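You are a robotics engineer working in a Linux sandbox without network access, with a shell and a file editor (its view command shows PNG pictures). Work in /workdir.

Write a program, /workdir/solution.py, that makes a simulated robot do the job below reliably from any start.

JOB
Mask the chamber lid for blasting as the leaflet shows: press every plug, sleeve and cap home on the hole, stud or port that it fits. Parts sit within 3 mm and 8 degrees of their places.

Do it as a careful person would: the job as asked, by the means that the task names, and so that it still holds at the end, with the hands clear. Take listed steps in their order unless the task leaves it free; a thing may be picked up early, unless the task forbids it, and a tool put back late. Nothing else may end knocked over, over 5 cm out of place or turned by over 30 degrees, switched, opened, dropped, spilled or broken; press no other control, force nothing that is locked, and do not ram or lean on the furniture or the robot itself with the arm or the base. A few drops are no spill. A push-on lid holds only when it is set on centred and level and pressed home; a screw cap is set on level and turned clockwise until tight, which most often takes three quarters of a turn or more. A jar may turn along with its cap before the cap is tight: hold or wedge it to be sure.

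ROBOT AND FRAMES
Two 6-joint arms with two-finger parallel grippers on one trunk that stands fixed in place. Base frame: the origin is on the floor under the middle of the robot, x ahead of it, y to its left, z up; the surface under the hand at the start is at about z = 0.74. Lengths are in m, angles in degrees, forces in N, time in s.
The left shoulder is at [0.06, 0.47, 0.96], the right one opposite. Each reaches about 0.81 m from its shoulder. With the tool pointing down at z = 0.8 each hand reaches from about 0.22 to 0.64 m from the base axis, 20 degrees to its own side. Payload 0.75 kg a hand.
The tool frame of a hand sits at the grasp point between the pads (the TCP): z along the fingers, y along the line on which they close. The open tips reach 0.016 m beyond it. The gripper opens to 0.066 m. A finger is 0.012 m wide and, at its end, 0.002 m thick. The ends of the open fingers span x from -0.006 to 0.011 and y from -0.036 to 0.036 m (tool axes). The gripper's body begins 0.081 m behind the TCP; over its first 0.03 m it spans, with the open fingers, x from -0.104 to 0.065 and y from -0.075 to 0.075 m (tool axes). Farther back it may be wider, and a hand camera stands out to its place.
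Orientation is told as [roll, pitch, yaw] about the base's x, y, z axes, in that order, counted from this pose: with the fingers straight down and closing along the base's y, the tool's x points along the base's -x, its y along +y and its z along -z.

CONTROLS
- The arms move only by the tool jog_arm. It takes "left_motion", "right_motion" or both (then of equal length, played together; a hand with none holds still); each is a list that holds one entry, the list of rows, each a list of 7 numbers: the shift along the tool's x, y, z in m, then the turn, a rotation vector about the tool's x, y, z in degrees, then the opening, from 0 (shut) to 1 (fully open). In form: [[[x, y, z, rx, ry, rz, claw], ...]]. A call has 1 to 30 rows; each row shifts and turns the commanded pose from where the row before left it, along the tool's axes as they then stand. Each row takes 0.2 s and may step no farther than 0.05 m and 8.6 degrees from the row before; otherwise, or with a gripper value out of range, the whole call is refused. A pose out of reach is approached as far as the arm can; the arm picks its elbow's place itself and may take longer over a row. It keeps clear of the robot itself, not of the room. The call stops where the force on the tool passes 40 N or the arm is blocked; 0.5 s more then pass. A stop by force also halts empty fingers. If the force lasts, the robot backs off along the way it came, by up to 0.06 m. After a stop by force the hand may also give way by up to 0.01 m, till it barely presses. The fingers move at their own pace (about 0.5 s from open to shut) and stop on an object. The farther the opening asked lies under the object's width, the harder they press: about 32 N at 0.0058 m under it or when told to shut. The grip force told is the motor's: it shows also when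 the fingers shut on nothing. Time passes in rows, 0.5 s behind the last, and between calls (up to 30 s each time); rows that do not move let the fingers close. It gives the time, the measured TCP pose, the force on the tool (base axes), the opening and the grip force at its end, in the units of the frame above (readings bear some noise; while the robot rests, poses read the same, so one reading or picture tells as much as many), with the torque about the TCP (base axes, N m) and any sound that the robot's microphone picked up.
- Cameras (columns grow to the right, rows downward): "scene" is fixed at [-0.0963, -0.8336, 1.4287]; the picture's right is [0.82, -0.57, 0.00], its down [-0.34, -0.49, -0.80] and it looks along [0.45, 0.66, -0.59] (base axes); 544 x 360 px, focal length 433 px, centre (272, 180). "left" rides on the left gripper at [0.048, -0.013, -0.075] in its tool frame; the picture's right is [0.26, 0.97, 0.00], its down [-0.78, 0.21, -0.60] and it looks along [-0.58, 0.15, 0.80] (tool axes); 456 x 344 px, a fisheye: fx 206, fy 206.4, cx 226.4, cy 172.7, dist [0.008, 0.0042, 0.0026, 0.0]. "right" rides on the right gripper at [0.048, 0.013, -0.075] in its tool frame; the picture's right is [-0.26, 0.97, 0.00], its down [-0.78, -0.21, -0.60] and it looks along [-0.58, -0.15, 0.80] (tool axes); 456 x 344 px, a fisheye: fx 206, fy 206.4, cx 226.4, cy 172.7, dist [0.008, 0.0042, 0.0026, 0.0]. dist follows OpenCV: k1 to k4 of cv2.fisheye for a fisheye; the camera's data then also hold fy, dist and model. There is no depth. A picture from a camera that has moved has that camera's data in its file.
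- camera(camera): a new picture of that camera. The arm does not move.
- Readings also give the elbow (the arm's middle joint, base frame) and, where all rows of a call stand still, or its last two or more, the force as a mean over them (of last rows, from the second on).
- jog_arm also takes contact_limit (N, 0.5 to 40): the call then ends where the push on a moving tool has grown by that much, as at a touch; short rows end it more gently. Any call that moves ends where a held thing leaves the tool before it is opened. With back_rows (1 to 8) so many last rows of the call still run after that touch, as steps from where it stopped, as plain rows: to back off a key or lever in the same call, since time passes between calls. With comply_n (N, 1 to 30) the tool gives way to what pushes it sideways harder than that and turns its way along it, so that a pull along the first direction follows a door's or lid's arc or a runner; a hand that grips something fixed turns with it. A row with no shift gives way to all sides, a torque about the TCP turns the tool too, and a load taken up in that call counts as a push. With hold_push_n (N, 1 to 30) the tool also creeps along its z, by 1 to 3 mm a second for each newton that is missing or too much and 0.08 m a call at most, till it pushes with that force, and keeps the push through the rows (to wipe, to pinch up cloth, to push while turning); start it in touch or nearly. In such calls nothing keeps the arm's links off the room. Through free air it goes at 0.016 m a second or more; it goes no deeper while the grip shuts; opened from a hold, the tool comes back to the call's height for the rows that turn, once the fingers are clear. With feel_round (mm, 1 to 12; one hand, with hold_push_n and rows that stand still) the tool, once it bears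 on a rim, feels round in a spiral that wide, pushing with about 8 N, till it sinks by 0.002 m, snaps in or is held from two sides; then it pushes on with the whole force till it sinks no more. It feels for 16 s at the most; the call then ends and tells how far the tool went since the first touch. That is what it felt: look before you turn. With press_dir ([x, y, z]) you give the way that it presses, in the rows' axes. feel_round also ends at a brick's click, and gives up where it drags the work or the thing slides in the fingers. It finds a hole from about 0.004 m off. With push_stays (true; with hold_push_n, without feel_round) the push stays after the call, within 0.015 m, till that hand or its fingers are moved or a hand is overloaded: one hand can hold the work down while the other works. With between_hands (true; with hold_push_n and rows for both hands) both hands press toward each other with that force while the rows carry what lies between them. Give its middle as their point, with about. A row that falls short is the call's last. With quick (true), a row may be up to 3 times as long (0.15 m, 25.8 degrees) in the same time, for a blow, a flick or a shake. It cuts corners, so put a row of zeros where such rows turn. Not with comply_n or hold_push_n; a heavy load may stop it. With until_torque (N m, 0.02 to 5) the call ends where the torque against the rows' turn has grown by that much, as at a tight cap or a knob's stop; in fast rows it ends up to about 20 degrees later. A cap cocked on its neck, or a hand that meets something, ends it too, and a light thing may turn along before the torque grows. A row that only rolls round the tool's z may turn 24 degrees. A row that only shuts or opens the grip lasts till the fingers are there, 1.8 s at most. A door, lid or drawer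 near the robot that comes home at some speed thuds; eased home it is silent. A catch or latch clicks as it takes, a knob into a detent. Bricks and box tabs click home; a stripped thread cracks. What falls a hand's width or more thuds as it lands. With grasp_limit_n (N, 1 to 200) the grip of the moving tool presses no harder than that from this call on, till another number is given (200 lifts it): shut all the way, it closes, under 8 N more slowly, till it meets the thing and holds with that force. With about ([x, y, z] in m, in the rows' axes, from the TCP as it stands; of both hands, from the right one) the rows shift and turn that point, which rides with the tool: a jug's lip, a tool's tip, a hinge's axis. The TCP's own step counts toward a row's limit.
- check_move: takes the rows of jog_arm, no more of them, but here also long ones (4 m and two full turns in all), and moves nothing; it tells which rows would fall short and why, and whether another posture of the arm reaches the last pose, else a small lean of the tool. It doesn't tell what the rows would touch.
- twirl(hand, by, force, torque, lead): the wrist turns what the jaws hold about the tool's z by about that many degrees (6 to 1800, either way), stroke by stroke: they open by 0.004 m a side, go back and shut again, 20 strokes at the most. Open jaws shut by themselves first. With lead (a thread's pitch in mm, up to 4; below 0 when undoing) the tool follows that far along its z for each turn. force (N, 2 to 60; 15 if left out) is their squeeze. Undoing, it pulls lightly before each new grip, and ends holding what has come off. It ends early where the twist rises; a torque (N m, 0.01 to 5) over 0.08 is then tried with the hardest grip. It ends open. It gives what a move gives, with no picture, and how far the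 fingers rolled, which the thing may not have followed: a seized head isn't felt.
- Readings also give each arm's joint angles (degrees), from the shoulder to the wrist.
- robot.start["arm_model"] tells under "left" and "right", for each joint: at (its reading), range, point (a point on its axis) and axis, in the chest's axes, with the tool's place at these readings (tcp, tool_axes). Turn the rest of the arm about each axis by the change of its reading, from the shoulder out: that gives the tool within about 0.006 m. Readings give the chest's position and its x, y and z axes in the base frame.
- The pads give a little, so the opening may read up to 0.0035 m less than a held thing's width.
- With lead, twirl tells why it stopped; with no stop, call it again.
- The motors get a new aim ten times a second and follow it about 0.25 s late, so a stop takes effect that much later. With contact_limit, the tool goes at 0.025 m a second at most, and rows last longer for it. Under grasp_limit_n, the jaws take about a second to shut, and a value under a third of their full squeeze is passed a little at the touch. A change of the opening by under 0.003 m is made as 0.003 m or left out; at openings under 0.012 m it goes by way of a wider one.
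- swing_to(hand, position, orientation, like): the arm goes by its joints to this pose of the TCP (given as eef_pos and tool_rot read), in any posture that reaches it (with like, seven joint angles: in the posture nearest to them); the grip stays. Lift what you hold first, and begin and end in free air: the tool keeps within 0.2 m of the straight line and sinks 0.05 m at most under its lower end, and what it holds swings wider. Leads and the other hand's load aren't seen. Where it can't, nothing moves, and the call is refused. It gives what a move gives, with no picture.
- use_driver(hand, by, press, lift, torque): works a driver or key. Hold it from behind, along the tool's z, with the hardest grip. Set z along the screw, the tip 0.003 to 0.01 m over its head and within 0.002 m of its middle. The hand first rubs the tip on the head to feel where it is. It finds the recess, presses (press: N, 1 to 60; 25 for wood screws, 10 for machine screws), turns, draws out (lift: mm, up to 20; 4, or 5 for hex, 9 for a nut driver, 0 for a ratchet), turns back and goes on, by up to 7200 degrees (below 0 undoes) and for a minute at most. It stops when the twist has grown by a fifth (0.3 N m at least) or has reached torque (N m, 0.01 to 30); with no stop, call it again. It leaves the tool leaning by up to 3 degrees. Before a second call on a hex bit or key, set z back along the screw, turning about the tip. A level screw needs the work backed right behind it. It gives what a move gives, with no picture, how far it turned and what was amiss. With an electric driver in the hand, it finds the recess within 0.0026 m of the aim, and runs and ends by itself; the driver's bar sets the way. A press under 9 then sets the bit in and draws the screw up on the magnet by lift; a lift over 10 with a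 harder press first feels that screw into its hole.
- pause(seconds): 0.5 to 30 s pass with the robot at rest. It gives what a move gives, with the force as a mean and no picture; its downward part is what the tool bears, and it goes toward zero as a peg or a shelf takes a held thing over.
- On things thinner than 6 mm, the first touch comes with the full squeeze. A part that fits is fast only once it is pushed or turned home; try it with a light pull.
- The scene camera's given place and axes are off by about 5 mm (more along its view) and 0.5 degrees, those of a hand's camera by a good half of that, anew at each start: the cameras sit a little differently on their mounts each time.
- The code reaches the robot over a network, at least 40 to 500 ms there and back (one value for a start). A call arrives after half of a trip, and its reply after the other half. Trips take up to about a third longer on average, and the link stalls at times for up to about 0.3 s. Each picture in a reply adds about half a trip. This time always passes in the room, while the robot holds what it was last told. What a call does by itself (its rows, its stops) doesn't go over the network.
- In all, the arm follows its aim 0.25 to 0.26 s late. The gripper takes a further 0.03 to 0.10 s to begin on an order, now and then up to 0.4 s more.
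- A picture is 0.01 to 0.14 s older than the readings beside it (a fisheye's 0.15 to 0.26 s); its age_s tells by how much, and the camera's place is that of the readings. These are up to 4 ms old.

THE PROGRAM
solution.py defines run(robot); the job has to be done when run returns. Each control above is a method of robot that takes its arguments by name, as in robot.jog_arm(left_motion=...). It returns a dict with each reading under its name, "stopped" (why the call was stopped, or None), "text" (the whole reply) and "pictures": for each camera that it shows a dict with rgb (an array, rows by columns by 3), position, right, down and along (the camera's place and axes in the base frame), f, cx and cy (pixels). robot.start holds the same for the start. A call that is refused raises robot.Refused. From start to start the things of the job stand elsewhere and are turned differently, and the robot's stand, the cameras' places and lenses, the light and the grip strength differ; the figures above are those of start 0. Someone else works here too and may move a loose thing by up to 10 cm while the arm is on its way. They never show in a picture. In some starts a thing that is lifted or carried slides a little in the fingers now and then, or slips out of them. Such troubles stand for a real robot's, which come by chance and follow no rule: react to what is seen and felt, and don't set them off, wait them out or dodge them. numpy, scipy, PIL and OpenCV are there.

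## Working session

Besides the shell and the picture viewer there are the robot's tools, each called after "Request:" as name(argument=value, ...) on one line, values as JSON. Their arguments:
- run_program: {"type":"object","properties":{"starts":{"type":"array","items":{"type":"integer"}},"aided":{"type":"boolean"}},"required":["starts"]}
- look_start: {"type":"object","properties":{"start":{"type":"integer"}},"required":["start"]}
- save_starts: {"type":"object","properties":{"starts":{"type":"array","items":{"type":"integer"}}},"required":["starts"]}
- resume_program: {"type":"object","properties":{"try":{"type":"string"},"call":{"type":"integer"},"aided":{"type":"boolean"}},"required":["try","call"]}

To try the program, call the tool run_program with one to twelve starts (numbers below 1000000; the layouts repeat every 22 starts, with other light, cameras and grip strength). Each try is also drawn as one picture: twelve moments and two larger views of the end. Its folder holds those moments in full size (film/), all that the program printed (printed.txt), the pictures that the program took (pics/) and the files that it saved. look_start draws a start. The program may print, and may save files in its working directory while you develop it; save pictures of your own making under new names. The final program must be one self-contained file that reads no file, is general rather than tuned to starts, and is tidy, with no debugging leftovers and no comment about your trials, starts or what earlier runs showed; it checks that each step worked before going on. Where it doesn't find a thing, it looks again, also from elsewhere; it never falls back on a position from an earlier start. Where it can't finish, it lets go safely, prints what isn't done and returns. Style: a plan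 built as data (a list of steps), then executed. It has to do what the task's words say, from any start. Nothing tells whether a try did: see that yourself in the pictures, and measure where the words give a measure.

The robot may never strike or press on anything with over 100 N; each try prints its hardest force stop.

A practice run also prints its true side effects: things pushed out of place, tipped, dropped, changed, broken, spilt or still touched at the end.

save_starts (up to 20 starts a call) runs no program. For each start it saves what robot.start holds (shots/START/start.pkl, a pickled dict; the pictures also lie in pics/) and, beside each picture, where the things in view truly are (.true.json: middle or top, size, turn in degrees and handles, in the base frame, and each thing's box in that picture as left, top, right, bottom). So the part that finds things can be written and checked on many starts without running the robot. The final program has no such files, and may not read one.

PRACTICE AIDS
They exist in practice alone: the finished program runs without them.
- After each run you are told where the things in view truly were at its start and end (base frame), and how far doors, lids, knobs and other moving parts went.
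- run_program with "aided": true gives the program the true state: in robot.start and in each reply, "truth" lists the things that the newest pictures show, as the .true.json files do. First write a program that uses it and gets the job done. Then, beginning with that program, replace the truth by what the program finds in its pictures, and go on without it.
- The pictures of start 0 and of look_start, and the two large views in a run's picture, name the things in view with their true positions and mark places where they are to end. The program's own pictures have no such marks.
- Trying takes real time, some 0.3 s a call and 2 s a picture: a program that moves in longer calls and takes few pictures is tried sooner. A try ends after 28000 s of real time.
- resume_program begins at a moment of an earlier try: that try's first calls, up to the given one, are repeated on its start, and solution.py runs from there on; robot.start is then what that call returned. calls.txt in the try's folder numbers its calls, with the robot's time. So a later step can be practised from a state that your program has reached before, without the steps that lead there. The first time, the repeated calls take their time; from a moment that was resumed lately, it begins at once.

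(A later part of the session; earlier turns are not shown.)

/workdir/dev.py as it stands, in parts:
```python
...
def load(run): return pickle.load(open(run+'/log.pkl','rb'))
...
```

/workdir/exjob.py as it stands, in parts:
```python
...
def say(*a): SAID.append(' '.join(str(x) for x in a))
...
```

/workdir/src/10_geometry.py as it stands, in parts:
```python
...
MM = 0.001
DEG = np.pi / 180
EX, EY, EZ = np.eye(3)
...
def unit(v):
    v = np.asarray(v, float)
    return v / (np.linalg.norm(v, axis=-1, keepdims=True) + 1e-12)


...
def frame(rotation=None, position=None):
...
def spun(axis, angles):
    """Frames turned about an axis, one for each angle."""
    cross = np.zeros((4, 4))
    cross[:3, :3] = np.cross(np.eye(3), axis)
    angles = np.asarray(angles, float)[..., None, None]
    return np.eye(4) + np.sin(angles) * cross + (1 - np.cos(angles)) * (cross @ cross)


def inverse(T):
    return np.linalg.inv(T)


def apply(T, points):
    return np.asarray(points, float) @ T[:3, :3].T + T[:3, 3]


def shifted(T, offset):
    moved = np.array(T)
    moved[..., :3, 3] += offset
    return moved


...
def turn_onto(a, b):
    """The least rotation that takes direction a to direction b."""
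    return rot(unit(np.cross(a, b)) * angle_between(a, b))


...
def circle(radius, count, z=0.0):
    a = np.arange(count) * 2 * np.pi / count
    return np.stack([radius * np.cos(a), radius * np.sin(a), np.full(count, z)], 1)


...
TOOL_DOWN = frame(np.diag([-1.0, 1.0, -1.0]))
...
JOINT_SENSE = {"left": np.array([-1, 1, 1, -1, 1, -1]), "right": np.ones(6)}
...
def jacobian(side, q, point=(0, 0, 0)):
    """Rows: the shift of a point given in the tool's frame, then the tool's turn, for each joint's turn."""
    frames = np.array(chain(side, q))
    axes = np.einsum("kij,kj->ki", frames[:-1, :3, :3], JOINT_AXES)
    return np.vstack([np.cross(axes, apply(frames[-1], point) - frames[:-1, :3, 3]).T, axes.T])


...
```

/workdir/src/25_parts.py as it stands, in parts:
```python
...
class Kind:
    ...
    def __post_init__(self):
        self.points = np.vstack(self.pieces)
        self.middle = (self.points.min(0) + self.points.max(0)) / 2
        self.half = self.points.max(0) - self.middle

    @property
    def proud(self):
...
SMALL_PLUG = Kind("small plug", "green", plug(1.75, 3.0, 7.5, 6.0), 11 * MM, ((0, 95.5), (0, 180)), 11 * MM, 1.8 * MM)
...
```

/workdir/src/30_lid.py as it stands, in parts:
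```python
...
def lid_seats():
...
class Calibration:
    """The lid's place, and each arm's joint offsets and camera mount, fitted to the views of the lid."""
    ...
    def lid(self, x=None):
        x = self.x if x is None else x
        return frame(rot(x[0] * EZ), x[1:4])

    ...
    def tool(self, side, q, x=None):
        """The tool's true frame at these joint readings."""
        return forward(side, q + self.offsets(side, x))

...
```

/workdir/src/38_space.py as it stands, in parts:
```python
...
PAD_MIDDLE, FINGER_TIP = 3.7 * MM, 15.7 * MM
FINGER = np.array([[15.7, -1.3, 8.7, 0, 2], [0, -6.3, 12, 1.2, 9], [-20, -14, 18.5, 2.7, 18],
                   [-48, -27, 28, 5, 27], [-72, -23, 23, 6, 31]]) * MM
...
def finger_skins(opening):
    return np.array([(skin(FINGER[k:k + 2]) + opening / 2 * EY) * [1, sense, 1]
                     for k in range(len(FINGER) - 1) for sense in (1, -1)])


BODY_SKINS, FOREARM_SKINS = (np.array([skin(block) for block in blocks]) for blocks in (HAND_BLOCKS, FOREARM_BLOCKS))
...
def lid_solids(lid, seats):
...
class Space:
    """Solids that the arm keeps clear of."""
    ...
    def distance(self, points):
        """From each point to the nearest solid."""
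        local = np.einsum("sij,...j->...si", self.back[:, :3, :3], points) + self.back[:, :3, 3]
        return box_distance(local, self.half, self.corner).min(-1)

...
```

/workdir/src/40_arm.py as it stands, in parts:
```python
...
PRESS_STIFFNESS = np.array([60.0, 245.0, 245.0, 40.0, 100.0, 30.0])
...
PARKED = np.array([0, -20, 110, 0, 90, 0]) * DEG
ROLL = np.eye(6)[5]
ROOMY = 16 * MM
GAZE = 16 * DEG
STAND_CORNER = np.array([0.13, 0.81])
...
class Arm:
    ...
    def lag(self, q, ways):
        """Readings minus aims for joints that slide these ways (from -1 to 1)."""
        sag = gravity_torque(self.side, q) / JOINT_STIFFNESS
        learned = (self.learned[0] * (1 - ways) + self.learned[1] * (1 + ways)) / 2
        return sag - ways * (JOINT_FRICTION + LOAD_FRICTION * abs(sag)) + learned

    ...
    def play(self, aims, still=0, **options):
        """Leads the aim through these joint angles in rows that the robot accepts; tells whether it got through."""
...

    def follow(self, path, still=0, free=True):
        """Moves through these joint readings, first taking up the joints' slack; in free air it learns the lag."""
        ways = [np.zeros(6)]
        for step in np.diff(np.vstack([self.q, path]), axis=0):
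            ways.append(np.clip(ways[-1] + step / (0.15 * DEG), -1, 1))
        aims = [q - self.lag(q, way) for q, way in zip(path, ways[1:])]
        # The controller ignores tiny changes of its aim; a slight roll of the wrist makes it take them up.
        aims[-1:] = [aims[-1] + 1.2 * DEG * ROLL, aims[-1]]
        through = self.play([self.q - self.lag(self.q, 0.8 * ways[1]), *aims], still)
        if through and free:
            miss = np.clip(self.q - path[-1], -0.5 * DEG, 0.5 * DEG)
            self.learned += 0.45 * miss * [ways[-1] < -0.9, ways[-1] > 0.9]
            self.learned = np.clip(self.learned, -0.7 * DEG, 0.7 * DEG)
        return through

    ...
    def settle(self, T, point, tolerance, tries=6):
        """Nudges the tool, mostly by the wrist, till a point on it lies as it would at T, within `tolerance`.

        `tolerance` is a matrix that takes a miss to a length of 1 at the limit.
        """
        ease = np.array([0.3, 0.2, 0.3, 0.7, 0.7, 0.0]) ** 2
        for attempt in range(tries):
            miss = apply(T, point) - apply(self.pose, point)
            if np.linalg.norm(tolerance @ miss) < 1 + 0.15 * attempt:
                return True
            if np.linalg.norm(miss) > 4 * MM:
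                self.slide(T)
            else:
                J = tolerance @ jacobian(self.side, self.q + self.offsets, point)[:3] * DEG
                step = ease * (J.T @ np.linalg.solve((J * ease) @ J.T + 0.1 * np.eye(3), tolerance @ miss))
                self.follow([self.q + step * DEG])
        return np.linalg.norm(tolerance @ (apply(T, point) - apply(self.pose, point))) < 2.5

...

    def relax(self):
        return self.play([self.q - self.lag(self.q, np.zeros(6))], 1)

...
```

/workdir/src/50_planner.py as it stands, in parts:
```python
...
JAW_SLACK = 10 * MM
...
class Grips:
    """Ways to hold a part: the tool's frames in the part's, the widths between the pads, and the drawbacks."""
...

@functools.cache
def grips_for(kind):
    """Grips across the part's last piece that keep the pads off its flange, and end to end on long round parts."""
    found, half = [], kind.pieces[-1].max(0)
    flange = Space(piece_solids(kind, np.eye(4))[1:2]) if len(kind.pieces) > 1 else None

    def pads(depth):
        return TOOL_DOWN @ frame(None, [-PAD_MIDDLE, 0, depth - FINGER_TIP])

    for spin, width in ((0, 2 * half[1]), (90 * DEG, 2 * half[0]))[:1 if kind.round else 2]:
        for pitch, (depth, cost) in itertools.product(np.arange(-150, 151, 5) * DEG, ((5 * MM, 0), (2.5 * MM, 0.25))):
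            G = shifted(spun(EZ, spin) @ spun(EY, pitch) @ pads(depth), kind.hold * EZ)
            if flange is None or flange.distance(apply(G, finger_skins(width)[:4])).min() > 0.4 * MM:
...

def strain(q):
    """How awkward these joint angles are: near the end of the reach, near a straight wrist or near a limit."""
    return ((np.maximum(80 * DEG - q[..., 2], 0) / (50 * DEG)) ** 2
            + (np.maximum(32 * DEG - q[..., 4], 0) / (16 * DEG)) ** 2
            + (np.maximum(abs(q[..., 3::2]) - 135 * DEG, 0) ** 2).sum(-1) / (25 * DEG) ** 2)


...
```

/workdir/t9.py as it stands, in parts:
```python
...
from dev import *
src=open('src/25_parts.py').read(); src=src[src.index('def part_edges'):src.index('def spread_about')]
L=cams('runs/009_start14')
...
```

```bash
cd /workdir; cat > t21.py <<'E'
from dev import *
L=load(sys.argv[1]); a,b=int(sys.argv[2]),int(sys.argv[3])
cal=Calibration(np.eye(4)); held=None
for n,l in enumerate(L[:b]):
    if l['kind']=='cam':
        cal.x=l['x']
        if 'held' in l: held=l['held'][1]
        if n>=a: print(n+1,'cam',l['tag'])
        continue
    if n<a: continue
    h=l['h']; r=l['r']; q=np.array(r[h+'_joint angles'])[[0,1,3,4,5,6]]*DEG*JOINT_SENSE[h]
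    T=inverse(cal.lid())@cal.tool(h,q); P=T@held if held is not None else T
    print(n+1,l['tag'][:8],l['kind'][:3],len(l['k'][h+'_motion'][0]) if l['kind']=='jog_arm' else '',round(r['clock'],1),np.round(P[:3,3]/MM,1),'F',np.round(r[h+'_ft_force']),'M',r[h+'_moment'],'o',round(r[h+'_opening']/MM,1),r[h+'_grasp_force'],[x for x in r['text'].split('\n') if 'heard' in x],r['stopped'] or '')
E
python t21.py runs/024_start20 76 103;  python t21.py runs/024_start20 710 742
```

```text
77 enter jog 6 186.9 [ 53.5 103.6  10.1] F [-7.  3.  5.] M [0.11, 0.0, 0.01] o 10.3 32.9 [] 
78 enter jog 3 188.2 [ 53.  103.5   9.7] F [-2.  2.  5.] M [-0.01, -0.11, -0.03] o 10.3 33.1 [] 
79 enter jog 3 189.5 [ 52.6 105.3   7. ] F [1. 0. 6.] M [-0.07, -0.11, -0.05] o 10.3 32.8 [] 
80 enter jog 6 191.3 [ 54.  102.    5.4] F [-6.  2.  5.] M [0.01, 0.05, -0.06] o 10.3 32.9 [] 
81 press jog 3 192.6 [ 53.4 101.4   5. ] F [-1.  2.  7.] M [-0.04, -0.14, 0.1] o 10.3 33.3 [] 
82 press jog 3 193.9 [ 53.3 101.5   3.4] F [ 2. -1. 12.] M [-0.17, -0.17, -0.04] o 10.3 33.1 [] 
83 press jog 3 195.1 [ 53.2 101.6   2.9] F [ 0. -1. 15.] M [-0.24, -0.1, -0.05] o 10.3 33.2 [] 
84 press jog 3 196.4 [ 52.5 101.1   1.9] F [ 3. -2. 16.] M [-0.22, -0.08, -0.08] o 10.3 33.3 [] 
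85 press jog 3 197.6 [ 52.5 101.5   1.8] F [ 4. -1. 24.] M [-0.41, -0.08, -0.12] o 10.3 33.4 [] 
86 press jog 3 198.9 [ 52.7 101.8   1.5] F [ 0.  0. 26.] M [-0.37, 0.05, -0.1] o 10.5 33.2 [] 
87 press jog 3 200.1 [ 52.8 101.8   1.5] F [ 2. -2. 28.] M [-0.47, 0.01, -0.13] o 10.5 33.5 [] 
88 press jog 3 201.4 [ 52.8 101.8   1.5] F [-2. -0. 33.] M [-0.53, -0.03, -0.11] o 10.5 33.1 [] 
89 press jog 3 202.7 [ 52.6 101.8   1.7] F [-0.  3. 32.] M [-0.44, -0.11, -0.08] o 10.5 33.1 [] 
90 let_go jog 3 203.9 [ 53.3 101.7   0.8] F [ 1. -1. -1.] M [-0.13, -0.1, 0.05] o 10.5 33.1 [] 
91 let_go jog 3 205.4 [ 53.1 101.4   1.2] F [ 0. -1. -1.] M [0.03, -0.04, 0.01] o 21.5 0.0 [] 
92 let_go jog 9 207.8 [ 52.3 109.7  37.5] F [ 6. -2. -3.] M [-0.03, -0.03, 0.02] o 21.5 0.1 [] 
93 take jog 28 214.7 [ 45.2 105.2  35.1] F [ 7. -5. -1.] M [0.01, 0.06, 0.02] o 21.5 0.0 [] 
94 cam take
95 take jog 9 217.9 [ 51.8 103.6   9.9] F [-4.  4.  1.] M [0.02, 0.08, 0.0] o 21.5 0.0 [] 
96 cam take
97 take jog 7 220.2 [ 52.1 104.4   0.5] F [ 8. -6. -3.] M [0.05, 0.04, 0.0] o 21.5 0.0 [] 
98 take jog 3 221.7 [ 51.7 104.6   1. ] F [ 8. -6. -0.] M [0.08, 0.03, -0.03] o 10.6 33.2 [] 
99 take jog 9 224.1 [ 43.8 106.2   2.6] F [ 23. -14. -16.] M [-0.23, -0.28, 0.0] o 10.6 32.8 [] 
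100 cam measure_load
101 measure_ jog 15 226.8 [-25.1  64.8  52.9] F [-0.  1. -0.] M [-0.01, 0.01, -0.06] o 0.0 25.8 [] stopped in row 6 (left hand): the held thing left the tool; the commanded pose is now the measured one
102 measure_ swi  227.7 [-26.8  65.3  51.4] F [-2.  1. -1.] M [0.01, -0.04, -0.02] o 0.0 26.0 [] 
103 take jog 27 235.2 [-117.4   38.8    4.4] F [-4.  8.  2.] M [0.04, -0.01, -0.07] o 22.1 0.0 [] 
711 line_up jog 3 1798.9 [-49.6   0.1  11.4] F [-0. -2. -2.] M [0.02, -0.01, -0.09] o 14.5 32.9 [] 
712 enter jog 5 1800.6 [-47.1   1.    9. ] F [ 0. -3.  2.] M [0.08, -0.08, 0.04] o 14.5 32.8 [] 
713 enter jog 3 1801.8 [-46.4   0.1   7.6] F [-1. -1.  4.] M [0.12, -0.09, 0.01] o 14.5 33.2 [] 
714 enter jog 6 1803.7 [-46.3   0.8   5.9] F [2. 1. 4.] M [0.04, -0.13, 0.04] o 14.5 33.6 [] 
715 press jog 3 1805.0 [-45.6   0.3   5. ] F [0. 1. 5.] M [0.09, -0.06, -0.05] o 14.5 32.7 [] 
716 press jog 3 1806.2 [-46.5   0.1   3.1] F [-1.  1. 14.] M [0.0, -0.04, 0.01] o 14.5 33.7 [] 
717 press jog 3 1807.5 [-46.3  -0.3   2.3] F [-0. -0. 15.] M [0.1, -0.07, -0.03] o 14.5 33.3 [] 
718 press jog 3 1808.8 [-46.7  -0.4   1.9] F [ 1.  0. 18.] M [0.08, -0.15, -0.03] o 14.5 32.4 [] 
719 press jog 3 1810.0 [-46.8  -0.9   1. ] F [ 2.  0. 20.] M [0.11, -0.24, -0.02] o 14.5 32.9 [] 
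720 press jog 3 1811.3 [-47.3  -0.2   0. ] F [ 1.  2. 25.] M [0.1, -0.14, 0.03] o 14.5 32.9 [] 
721 press jog 3 1812.5 [-46.6  -1.1  -0.2] F [ 0.  0. 30.] M [0.14, -0.28, 0.0] o 14.5 32.7 [] 
722 press jog 3 1813.8 [-46.8  -0.6   0.6] F [ 2.  1. 31.] M [0.08, -0.32, 0.02] o 14.5 32.9 [] 
723 press jog 3 1815.1 [-47.1  -0.9  -0.7] F [-0. -1. 33.] M [0.21, -0.27, 0.09] o 14.5 33.4 [] 
724 let_go jog 4 1816.6 [-47.4   0.4  -0.9] F [-1.  1. -3.] M [-0.17, 0.15, -0.11] o 14.5 32.8 [] 
725 let_go jog 3 1817.9 [-46.8   0.7  -0.1] F [ 1.  2. -1.] M [-0.06, 0.0, -0.01] o 25.5 0.1 [] 
726 let_go jog 9 1820.3 [-54.3  -1.5  36. ] F [ 3.  4. -2.] M [0.0, 0.02, -0.08] o 25.5 0.1 [] 
727 take jog 22 1825.9 [-244.4 -472.4  266.4] F [ 0.  1. -3.] M [0.02, 0.02, -0.01] o 25.5 0.0 [] 
728 take jog 22 1831.0 [-46.9   2.7  32.6] F [-4.  5.  1.] M [-0.04, -0.06, -0.03] o 25.6 0.0 [] 
729 cam take
730 take jog 9 1834.9 [-41.9  -3.9  10.4] F [-4.  4.  1.] M [-0.02, -0.08, -0.03] o 25.6 0.0 [] 
731 cam take
732 take jog 8 1837.4 [-42.4  -6.    4.5] F [-3.  2.  1.] M [-0.02, -0.07, -0.01] o 25.6 0.1 [] 
733 take jog 5 1839.1 [-43.6  -6.8   3.3] F [ 0. -2.  0.] M [-0.03, -0.04, 0.03] o 25.6 0.1 [] 
734 take jog 5 1840.7 [-44.2  -4.9   1.2] F [ 3. -4. -0.] M [0.07, -0.02, -0.08] o 25.6 0.1 [] 
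735 take jog 4 1842.2 [-46.   -4.3   0.4] F [ 1. -0. -1.] M [-0.06, -0.04, -0.01] o 25.6 0.1 [] 
736 take jog 3 1843.5 [-48.   -1.6  -1.3] F [-3.  3.  1.] M [-0.02, -0.01, -0.05] o 25.6 0.1 [] 
737 take jog 3 1844.9 [-47.4  -1.8  -0.7] F [-3.  4.  2.] M [-0.02, -0.02, 0.0] o 14.5 32.7 [] 
738 take jog 9 1847.4 [-51.6   5.2  -0. ] F [ 19. -18. -16.] M [-0.14, -0.18, -0.05] o 14.5 32.8 [] 
739 cam measure_load
740 measure_ jog 8 1849.8 [-150.7   -7.8   18.6] F [-2.  1. -0.] M [-0.03, -0.01, 0.01] o 0.0 26.3 [] stopped in row 5 (left hand): the held thing left the tool; the commanded pose is now the measured one
741 measure_ swi  1850.6 [-152.    -7.1   18.1] F [ 2. -2. -1.] M [0.03, 0.03, 0.03] o 0.0 25.4 [] 
742 review jog 20 1855.5 [-156.7    4.3   48.1] F [-2.  6.  0.] M [-0.06, -0.04, -0.01] o 66.0 0.1 [] 
```

```bash
cd /workdir; sed -n 4,20p runs/024_start20/say.txt; grep -A8 "press 723" runs/024_start20/say.txt; cat > t22.py <<'E'
from dev import *
import re
for run in sys.argv[1:]:
    L=load(run); W=pickle.load(open(run+'/worlds.pkl','rb'))
    for line in open(run+'/say.txt'):
        if line.startswith('  press'):
            n=int(line.split()[1]); l=L[n-1]; h=l['h']; r=l['r']
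            cal=Calibration(np.eye(4)); cal.x=[c for c in L[:n] if c['kind']=='cam'][-1]['x']
            q=np.array(r[h+'_joint angles'])[[0,1,3,4,5,6]]*DEG*JOINT_SENSE[h]; T=inverse(cal.lid())@cal.tool(h,q)
            w=[w for w in W if w['n']<=n][-1]; seats=lid_seats()
            for s,f in zip(seats,w['filled']): s.filled=f
            S=Space(lid_solids(np.eye(4),seats))
            kind=[c for c in L[:n] if 'held' in c][-1]['held'][0]
            f=S.distance(apply(T,finger_skins(r[h+'_opening']))).min(); b=S.distance(apply(T,BODY_SKINS)).min()
            print(run[-2:],kind,line.strip()[6:70],'finger %.1f body %.1f'%(f/MM,b/MM),'lean %.0f'%(np.arccos(-T[2,2])/DEG))
E
python t22.py runs/024_start*
```

```text
 route 54 [-43.5, 380.8] 4.8 ['l b-60 l35 w12>seat'] 1s
  refit 57 0.96 [-0.5, -0.7, -1.2] -1
  refit 59 0.94 [-0.1, -0.1, -0.6] 0
  took 64 10.3
  held 65 1.00 tip [-0.0, -0.1, 0.1] turn [-0.0, 1.2, 0.0]
  held 67 0.93 tip [-0.5, 0.1, 0.9] turn [-0.0, -1.0, 0.1]
  held 69 1.00 tip [-1.1, 0.4, 1.3] turn [-0.2, -1.2, 0.3]
  lined 76 [0.9, -0.2, 13.4] tilt 0 F [0, -1, -1] lean 61 lid [-0.7, 0.5, -0.1]
  enter 80 True [2.8, -0.4, 5.3] tilt 1 F [-3, -6, 5]
  press 89 NO SNAP [2.5, -1.3, 1.8] tilt 2 F [-3, 0, 32]
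 route 92 [53.6, 104.4] 3.7 ['l b-25 l24 w12>seat'] 1s
  refit 94 1.0 [2.4, -0.9, 1.0] 1
  refit 96 0.96 [-0.7, -0.2, 1.1] -8
  took 99 10.6
  held 100 0.47 tip [-20.9, 1.8, -5.0] turn [-3.4, -51.8, 1.6]
   STOPPED 101 measure_load stopped in row 6 (left hand): the held thing left the tool; the commanded pose is now the measured one
  !! TROUBLE 102 measure_load the hand did not get there
  press 723 NO SNAP [1.4, -0.9, 0.3] tilt 1 F [-1, -1, 33]
 route 726 [-48.3, -0.1] 2.8 ['l b-30 l30 w16>seat'] 0s
  refit 729 1.0 [0.2, -2.4, 2.4] -3
  refit 731 0.99 [-0.6, 0.6, 0.8] -4
  took 738 14.5
  held 739 0.98 tip [-8.4, 0.5, 3.5] turn [-1.0, -21.6, 0.5]
   STOPPED 740 measure_load stopped in row 5 (left hand): the held thing left the tool; the commanded pose is now the measured one
  !! TROUBLE 741 measure_load the hand did not get there
  recover 741
13 small plug 82 SNAP [-0.6, 0.4, 1.1] tilt 1 F [1, 2, 12] finger 6.4 body 72.7 lean 60
13 small plug 112 SNAP [-1.8, -0.2, -1.7] tilt 0 F [-3, 4, 16] finger 4.3 body 58.5 lean 47
13 small plug 157 SNAP [-0.8, -0.2, 0.5] tilt 1 F [0, -2, 17] finger 6.9 body 30.1 lean 61
13 small plug 202 SNAP [0.6, 0.2, 0.3] tilt 1 F [2, 3, 14] finger 5.3 body 4.7 lean 61
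13 large plug 234 SNAP [-0.9, -0.9, -0.4] tilt 0 F [-8, -1, 8] finger 4.7 body 25.0 lean 51
13 large plug 311 NO SNAP [-1.8, -0.1, -4.0] tilt 1 F [-3, -3, 4] finger 3.3 body 54.8 lean 52
13 large plug 341 SNAP [0.2, 0.0, -2.0] tilt 0 F [1, -2, 17] finger 3.8 body 48.5 lean 8
13 large plug 396 SNAP [-0.5, 0.3, -0.7] tilt 1 F [3, 5, 18] finger 4.8 body 74.3 lean 53
13 sleeve 441 SNAP [0.6, 0.0, 0.5] tilt 0 F [0, -1, 16] finger 1.9 body 48.2 lean 45
13 sleeve 495 SNAP [-0.2, -0.2, 0.0] tilt 0 F [2, -2, 12] finger 1.0 body 36.2 lean 52
13 wide cap 1216 SNAP [-0.1, -0.4, -4.1] tilt 0 F [2, 0, 20] finger 2.8 body 66.3 lean 2
13 wide cap 1242 SNAP [-0.2, -0.7, 0.1] tilt 0 F [1, -1, 16] finger 2.9 body 59.3 lean 15
13 narrow cap 1290 SNAP [-0.9, -0.0, 0.8] tilt 0 F [-1, -1, 12] finger 2.5 body 78.0 lean 10
13 narrow cap 1317 SNAP [-0.9, -0.0, 0.2] tilt 0 F [-1, 2, 19] finger 2.3 body 81.6 lean 23
17 small plug 111 SNAP [0.6, -0.2, 0.2] tilt 1 F [-1, -1, 15] finger 6.2 body 56.3 lean 57
17 small plug 163 SNAP [1.0, -0.0, -1.2] tilt 0 F [-2, -5, 18] finger 3.9 body 52.6 lean 1
17 small plug 192 SNAP [-0.3, -1.0, 0.5] tilt 1 F [-5, -3, 11] finger 5.3 body 50.1 lean 58
17 small plug 227 SNAP [1.2, -0.6, 0.3] tilt 1 F [3, 1, 14] finger 5.3 body 13.3 lean 57
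17 large plug 270 SNAP [1.0, -0.4, -0.2] tilt 1 F [2, 5, 15] finger 5.7 body 46.9 lean 60
17 large plug 317 SNAP [0.2, -1.2, -0.6] tilt 0 F [3, 2, 18] finger 5.9 body 73.4 lean 50
17 large plug 386 SNAP [1.7, -1.0, -0.8] tilt 0 F [1, 4, 15] finger 5.4 body 43.1 lean 50
17 sleeve 424 SNAP [-1.2, -0.3, -0.2] tilt 1 F [-3, 0, 17] finger -0.5 body 29.2 lean 65
17 sleeve 529 SNAP [-0.9, -0.0, -0.1] tilt 0 F [-3, 0, 14] finger 2.5 body 47.3 lean 45
17 slot plug 848 SNAP [0.0, -0.6, -0.2] tilt 0 F [3, 3, 17] finger 4.3 body 58.4 lean 35
17 wide cap 879 SNAP [0.0, -0.3, -1.0] tilt 0 F [5, -1, 17] finger 2.8 body 65.6 lean 15
17 wide cap 1016 SNAP [-0.4, 0.8, 0.4] tilt 0 F [-4, 1, 16] finger 2.6 body 27.2 lean 44
17 narrow cap 1045 SNAP [-0.3, -0.0, 0.4] tilt 0 F [-1, 1, 17] finger 2.9 body 83.7 lean 28
17 narrow cap 1071 SNAP [-0.3, 0.1, -0.4] tilt 0 F [0, 1, 19] finger 2.5 body 79.1 lean 15
20 small plug 89 NO SNAP [2.5, -1.3, 1.8] tilt 2 F [-3, 0, 32] finger 7.3 body 54.9 lean 61
20 small plug 199 SNAP [0.1, -0.7, 1.0] tilt 1 F [3, 3, 14] finger 5.2 body 54.0 lean 61
20 small plug 249 SNAP [-1.3, 1.9, 1.4] tilt 1 F [2, -4, 21] finger 5.8 body 55.9 lean 55
20 small plug 298 SNAP [1.0, 0.5, 0.6] tilt 1 F [1, -3, 23] finger 6.0 body 72.1 lean 56
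20 large plug 723 NO SNAP [1.4, -0.9, 0.3] tilt 1 F [-1, -1, 33] finger 6.3 body 62.2 lean 52
20 sleeve 1684 SNAP [2.3, -0.1, 0.1] tilt 1 F [1, -3, 18] finger 2.4 body 35.3 lean 63
20 sleeve 1751 SNAP [0.3, -0.2, 0.7] tilt 1 F [1, 1, 16] finger 2.5 body 5.2 lean 60
20 slot plug 2033 SNAP [0.2, -2.0, 0.3] tilt 2 F [5, 7, 26] finger 3.5 body 49.3 lean 48
20 wide cap 2060 SNAP [-0.1, 0.3, 0.6] tilt 0 F [2, -2, 21] finger 2.8 body 16.8 lean 50
20 wide cap 2125 SNAP [-0.8, -0.6, 0.1] tilt 0 F [1, 1, 17] finger 2.2 body 31.5 lean 35
20 narrow cap 2155 SNAP [-0.3, 0.5, 0.5] tilt 0 F [0, -1, 21] finger 2.0 body 84.1 lean 26
20 narrow cap 2189 NO SNAP [-14.9, -1.4, -28.0] tilt 2 F [0, -2, 28] finger 0.8 body 59.2 lean 26
20 narrow cap 2220 SNAP [0.0, -0.7, 1.0] tilt 0 F [2, -1, 19] finger 1.8 body 77.5 lean 26
```

```bash
cd /workdir; sed -n '1,5p;86,94p' runs/024_start20/calls.txt | cut -c1-200
grep -B3 -A22 "^ route 21[56]" runs/024_start20/say.txt | cut -c1-140 | tail -50
```

```text
1 1.2 s swing_to
2 2.1 s swing_to
3 5.8 s jog_arm
4 9.7 s jog_arm
5 9.8 s camera
86 198.9 s jog_arm
87 200.1 s jog_arm
88 201.4 s jog_arm
89 202.7 s jog_arm
90 203.9 s jog_arm
91 205.4 s jog_arm
92 207.8 s jog_arm
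93 214.7 s jog_arm
94 214.8 s camera
  enter 2150 True [-0.2, 0.3, 1.5] tilt 0 F [-4, 3, 4]
  press 2155 SNAP [-0.3, 0.5, 0.5] tilt 0 F [0, -1, 21]
== right slanted port 2158 t 4710.0
 route 2158 [-167.3, -274.7] 2.7 ['r b-10 l9 w37>seat'] 0s
  refit 2161 1.0 [-0.8, -0.3, -0.1] 1
  refit 2163 0.99 [-0.2, 0.1, -0.5] -1
  took 2168 35.8
  held 2169 0.99 tip [-0.5, 0.0, 0.8] turn [-0.7, -1.4, 0.1]
  held 2171 0.96 tip [-0.2, -0.2, 0.5] turn [2.5, -0.3, -0.4]
  held 2173 0.80 tip [0.7, 0.5, -0.7] turn [2.0, -4.8, -0.2]
  lined 2177 [-0.2, -0.5, 8.7] tilt 0 F [5, 3, -3] lean 27 lid [-0.2, -0.6, -0.2]
  enter 2180 True [-0.3, 0.5, 2.5] tilt 0 F [-7, -5, 6]
  press 2189 NO SNAP [-14.9, -1.4, -28.0] tilt 2 F [0, -2, 28]
 route 2192 [5.8, -111.4] 2.6 ['r b-25 l25 w37>seat'] 0s
  refit 2194 0.96 [0.2, -1.0, 1.0] -3
  refit 2196 0.97 [-0.3, 0.2, 0.5] 0
  took 2202 35.7
  held 2203 0.85 tip [0.6, -0.0, -0.6] turn [1.3, 0.2, -0.6]
  held 2205 1.00 tip [0.6, 0.1, -1.0] turn [0.4, 0.2, -0.2]
  held 2207 0.99 tip [0.1, -0.1, 0.2] turn [1.0, -0.1, -0.5]
  held 2209 0.90 tip [-0.3, -0.3, 0.9] turn [0.7, -1.3, -0.3]
  lined 2213 [0.6, 0.3, 9.3] tilt 0 F [2, 3, -2] lean 26 lid [-0.1, -0.4, 0.3]
  enter 2216 True [-0.2, 0.4, 2.3] tilt 0 F [-5, -8, 7]
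  press 2220 SNAP [0.0, -0.7, 1.0] tilt 0 F [2, -1, 19]
END 2224 t 4823.7 cpu 401 unfilled ['front right corner hole', 'middle front hole', 'left front hole', 'right front hole']
```

```bash
cd /workdir; python t21.py runs/024_start20 2176 2192 | cut -c1-150; python t21.py runs/024_start13 1208 1217 | cut -c1-150; python t21.py runs/024_start13 300 312 | cut -c1-150;  python t21.py runs/024_start17 950 956 | cut -c1-150
```

```text
2177 line_up jog 3 4748.7 [   5.3 -112.4   36.2] F [ 5.  4. -2.] M [-0.07, 0.06, 0.01] o 35.8 32.9 [] 
2178 enter jog 6 4750.5 [   6.1 -110.9   33.7] F [-9. -7.  4.] M [0.07, 0.07, 0.02] o 35.8 33.1 [] 
2179 enter jog 3 4751.8 [   4.7 -109.3   31.7] F [ 0. -0.  2.] M [0.15, -0.05, -0.12] o 35.8 32.9 [] 
2180 enter jog 5 4753.5 [   5.5 -108.7   31.5] F [-7. -6.  3.] M [-0.03, -0.08, -0.06] o 35.8 32.8 [] 
2181 press jog 3 4754.7 [   4.6 -109.1   30. ] F [-5. -6.  9.] M [0.17, -0.1, -0.11] o 35.8 33.0 [] 
2182 press jog 3 4755.9 [   4.2 -108.7   30.7] F [ 2. -6. 11.] M [0.05, -0.06, -0.13] o 35.8 32.8 [] 
2183 press jog 3 4757.2 [   5.2 -109.5   30.8] F [ 1. -6. 14.] M [0.03, 0.02, -0.07] o 35.8 33.0 [] 
2184 press jog 3 4758.4 [   5.4 -109.1   31.1] F [ -0. -10.  16.] M [0.02, -0.16, -0.08] o 35.8 32.6 [] 
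2185 press jog 3 4759.7 [   4.7 -109.    28.6] F [  1. -10.  18.] M [0.12, -0.07, -0.05] o 35.8 33.2 [] 
2186 press jog 3 4760.9 [   4.6 -107.2   25.7] F [ 4. -8. 18.] M [0.03, -0.01, -0.05] o 36.0 33.1 [] 
2187 press jog 3 4762.2 [   1.7 -103.2   18.7] F [  4. -10.  18.] M [0.14, -0.13, -0.07] o 35.7 32.8 [] 
2188 press jog 3 4763.4 [ -9.5 -94.3   4. ] F [ 8. -8. 15.] M [0.15, -0.04, -0.23] o 29.8 33.1 [] 
2189 press jog 3 4764.7 [ -9.2 -94.2   4. ] F [ -0. -15.  24.] M [-0.1, -0.16, -0.02] o 30.0 32.8 [] 
2190 let_go jog 3 4766.0 [ -9.5 -92.6   4.1] F [6. 3. 2.] M [-0.08, 0.08, -0.02] o 30.0 33.3 [] 
2191 let_go jog 3 4767.4 [ -8.4 -91.1   6.9] F [3. 3. 1.] M [0.03, -0.02, 0.0] o 40.5 0.0 [] 
2192 let_go jog 9 4769.9 [ -11.1 -107.2   37.2] F [ 7.  4. -2.] M [-0.03, -0.03, -0.03] o 40.9 0.0 [] 
1209 enter jog 3 2383.2 [36.9 35.6 25.3] F [1. 0. 2.] M [-0.06, -0.07, -0.04] o 45.9 32.8 [] 
1210 enter jog 4 2384.6 [38.1 34.8 25.4] F [-6.  7.  3.] M [0.02, -0.08, -0.06] o 45.9 32.9 [] 
1211 press jog 3 2385.8 [37.2 35.8 24.5] F [-1.  0.  8.] M [-0.01, -0.08, -0.02] o 45.9 33.1 [] 
1212 press jog 3 2387.0 [37.5 35.5 24.5] F [ 2. -3. 14.] M [0.18, -0.02, -0.01] o 45.9 32.4 [] 
1213 press jog 3 2388.2 [37.7 35.7 24.5] F [ 1. -0. 14.] M [0.11, -0.01, 0.01] o 45.9 32.2 [] 
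1214 press jog 3 2389.4 [38.  35.5 24.5] F [ 1. -1. 18.] M [0.1, 0.07, 0.0] o 45.9 32.9 [] 
1215 press jog 3 2390.7 [37.8 35.6 24. ] F [ 1. -2. 21.] M [0.03, 0.12, 0.0] o 45.9 33.5 [] 
1216 press jog 3 2391.9 [37.8 35.6 19.4] F [ 2. -0. 20.] M [0.03, 0.08, 0.02] o 45.6 33.2 ['heard: snap'] 
1217 let_go jog 2 2392.9 [37.2 35.4 18.5] F [ 0. -0.  3.] M [-0.05, 0.07, -0.1] o 45.6 31.9 [] 
301 enter jog 6 609.3 [-45.8  53.7   7.2] F [1. 0. 5.] M [0.05, -0.08, -0.04] o 14.6 33.2 [] 
302 press jog 3 610.7 [-45.9  53.4   6.1] F [0. 1. 8.] M [0.15, -0.07, 0.09] o 14.6 32.5 [] 
303 press jog 3 612.0 [-46.5  53.1   4.4] F [-0.  0.  8.] M [0.07, -0.16, -0.05] o 14.6 32.2 [] 
304 press jog 3 613.2 [-46.9  53.4   4.5] F [ 1. -1. 16.] M [0.17, -0.26, 0.07] o 14.6 32.7 [] 
305 press jog 3 614.4 [-46.4  52.5   2.7] F [-1. -0. 18.] M [0.1, -0.06, 0.01] o 14.6 33.0 [] 
306 press jog 3 615.6 [-47.3  51.9   1.2] F [ 2.  4. 20.] M [0.21, -0.23, 0.02] o 14.6 32.9 [] 
307 press jog 3 616.8 [-48.8  51.6  -2.3] F [ 2.  3. 23.] M [0.2, -0.27, -0.04] o 14.6 32.6 [] 
308 press jog 3 618.0 [-49.3  51.7  -2.7] F [-0.  0. 28.] M [0.14, -0.39, 0.0] o 14.6 33.5 [] 
309 press jog 3 619.2 [-50.   51.2  -4.5] F [-0. -0. 29.] M [0.15, -0.35, -0.01] o 14.6 33.2 [] 
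310 press jog 3 620.1 [-50.2  51.5  -4.6] F [ 1.  1. 31.] M [0.1, -0.29, -0.1] o 14.6 33.2 [] 
311 press swi  621.0 [-49.9  51.3  -4.4] F [-2. -4.  4.] M [-0.08, 0.11, -0.1] o 14.6 33.5 [] 
312 let_go jog 2 622.0 [-50.   51.1  -4.5] F [-2. -2.  2.] M [-0.08, 0.04, -0.11] o 14.6 32.6 [] 
951 line_up jog 3 2332.4 [ 37.7 -35.6  31. ] F [ 7. -9. -2.] M [0.13, -0.05, -0.04] o 45.9 28.8 [] 
952 enter jog 5 2334.3 [ 38.2 -35.9  29.2] F [-5.  7.  4.] M [-0.08, -0.15, -0.01] o 45.9 29.1 [] 
953 enter jog 3 2335.9 [ 37.6 -35.3  27.9] F [-1.  1.  5.] M [-0.14, -0.14, -0.01] o 45.9 28.7 [] 
954 enter jog 3 2337.6 [ 37.8 -35.7  28.2] F [-3.  7.  8.] M [-0.17, -0.23, 0.01] o 45.9 29.0 [] 
955 insert jog 8 2339.3 [ 35.5 -34.2  31.5] F [-7.  8.  0.] M [0.06, 0.01, 0.0] o 45.9 28.8 [] stopped in row 4 (left hand): the force on the tool pas
956 insert swi  2340.5 [ 34.  -33.6  30.6] F [-5.  8.  0.] M [0.01, -0.09, 0.0] o 45.9 28.3 [] 
```

```bash
cd /workdir; python - <<'E'
import re
p='src/40_arm.py'; s=open(p).read()
s=s.replace('''ROLL = np.eye(6)[5]
''','''ROLL = np.eye(6)[5]
EASE = np.array([0.3, 0.2, 0.3, 0.7, 0.7, 0.0]) ** 2
''')
s=s.replace('''    def follow(self, path, still=0, free=True):
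        """Moves through these joint readings, first taking up the joints' slack; in free air it learns the lag."""
''','''    def follow(self, path, still=0, free=True, beyond=0.0):
        """Moves through these joint readings, first taking up the joints' slack; in free air it learns the lag.

        The aims lie `beyond` those that would do in free air.
        """
''')
s=s.replace('''        aims = [q - self.lag(q, way) for q, way in zip(path, ways[1:])]
        # The controller ignores tiny changes of its aim; a slight roll of the wrist makes it take them up.
        aims[-1:] = [aims[-1] + 1.2 * DEG * ROLL, aims[-1]]
        through = self.play([self.q - self.lag(self.q, 0.8 * ways[1]), *aims], still)
''','''        aims = [q - self.lag(q, way) for q, way in zip(path, ways[1:])]
        # The controller ignores tiny changes of its aim; a slight roll of the wrist makes it take them up.
        aims[-1:] = [aims[-1] + 1.2 * DEG * ROLL, aims[-1]]
        through = self.play(np.array([self.q - self.lag(self.q, 0.8 * ways[1]), *aims]) + beyond, still)
''')
s=s.replace('''        ease = np.array([0.3, 0.2, 0.3, 0.7, 0.7, 0.0]) ** 2
''','')
s=s.replace('''                step = ease * (J.T @ np.linalg.solve((J * ease) @ J.T + 0.1 * np.eye(3), tolerance @ miss))
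''','''                step = EASE * (J.T @ np.linalg.solve((J * EASE) @ J.T + 0.1 * np.eye(3), tolerance @ miss))
''')
s=s.replace('''    def relax(self):''','''    def stir(self, point, force, radius, centre=None):
        """Bears this force at a point of the tool while that point spirals out to a radius and in again."""
        up, J = unit(force), jacobian(self.side, self.q + self.offsets, point)[:3]
        shift = np.zeros(3) if centre is None else centre - apply(self.pose, point)
        radii = radius * np.interp(np.arange(24), (0, 8, 16, 23), (0.2, 1, 1, 0))
        shifts = shift - (shift @ up) * up + radii[:, None] * np.tile(circle(1, 8), (3, 1)) @ turn_onto(EZ, up).T
        path = self.q + shifts @ np.linalg.solve((J * EASE) @ J.T, J * EASE)
        flutter = np.outer(np.r_[np.arange(24) % 2, 0, 0], 1.2 * DEG * ROLL)
        return self.follow(path, 1, False, flutter - J.T @ force / PRESS_STIFFNESS)

    def relax(self):''')
open(p,'w').write(s)

p='src/50_planner.py'; s=open(p).read()
s=s.replace('''def strain(q):''','''@functools.cache
def thumbs_for(kind):
    """Ways to set an edge of the shut fingertips on the middle of a part's top."""
    found = []
    for spin, pitch in itertools.product((0,) if kind.round else range(0, 180, 30), range(-50, 51, 10)):
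        edge = frame(None, [FINGER[0, 2 if pitch < 0 else 1], 0, FINGER_TIP])
        G = shifted(spun(EZ, spin * DEG) @ spun(EY, pitch * DEG) @ TOOL_DOWN @ inverse(edge), kind.top)
        found += [(G, -JAW_SLACK, (pitch / 60) ** 2)] * (pitch != 0)
    return Grips(*(np.array(column) for column in zip(*found)))


def strain(q):''')
open(p,'w').write(s)
p='src/25_parts.py'; s=open(p).read()
s=s.replace('''        self.half = self.points.max(0) - self.middle
''','''        self.half = self.points.max(0) - self.middle
        self.tip, self.top = (self.middle + sense * self.half[2] * EZ for sense in (-1, 1))
''')
open(p,'w').write(s)
E
cat > t23.py <<'E'
from dev import *
G=thumbs_for(SMALL_PLUG)
for g in G.frames: print(np.round(apply(g,finger_skins(0)).reshape(-1,3)[:,2].min()/MM,2),end=' ')
E
python t23.py
```

```text
18.9 18.9 18.9 18.9 18.9 18.9 18.9 18.9 18.9 18.9 
```

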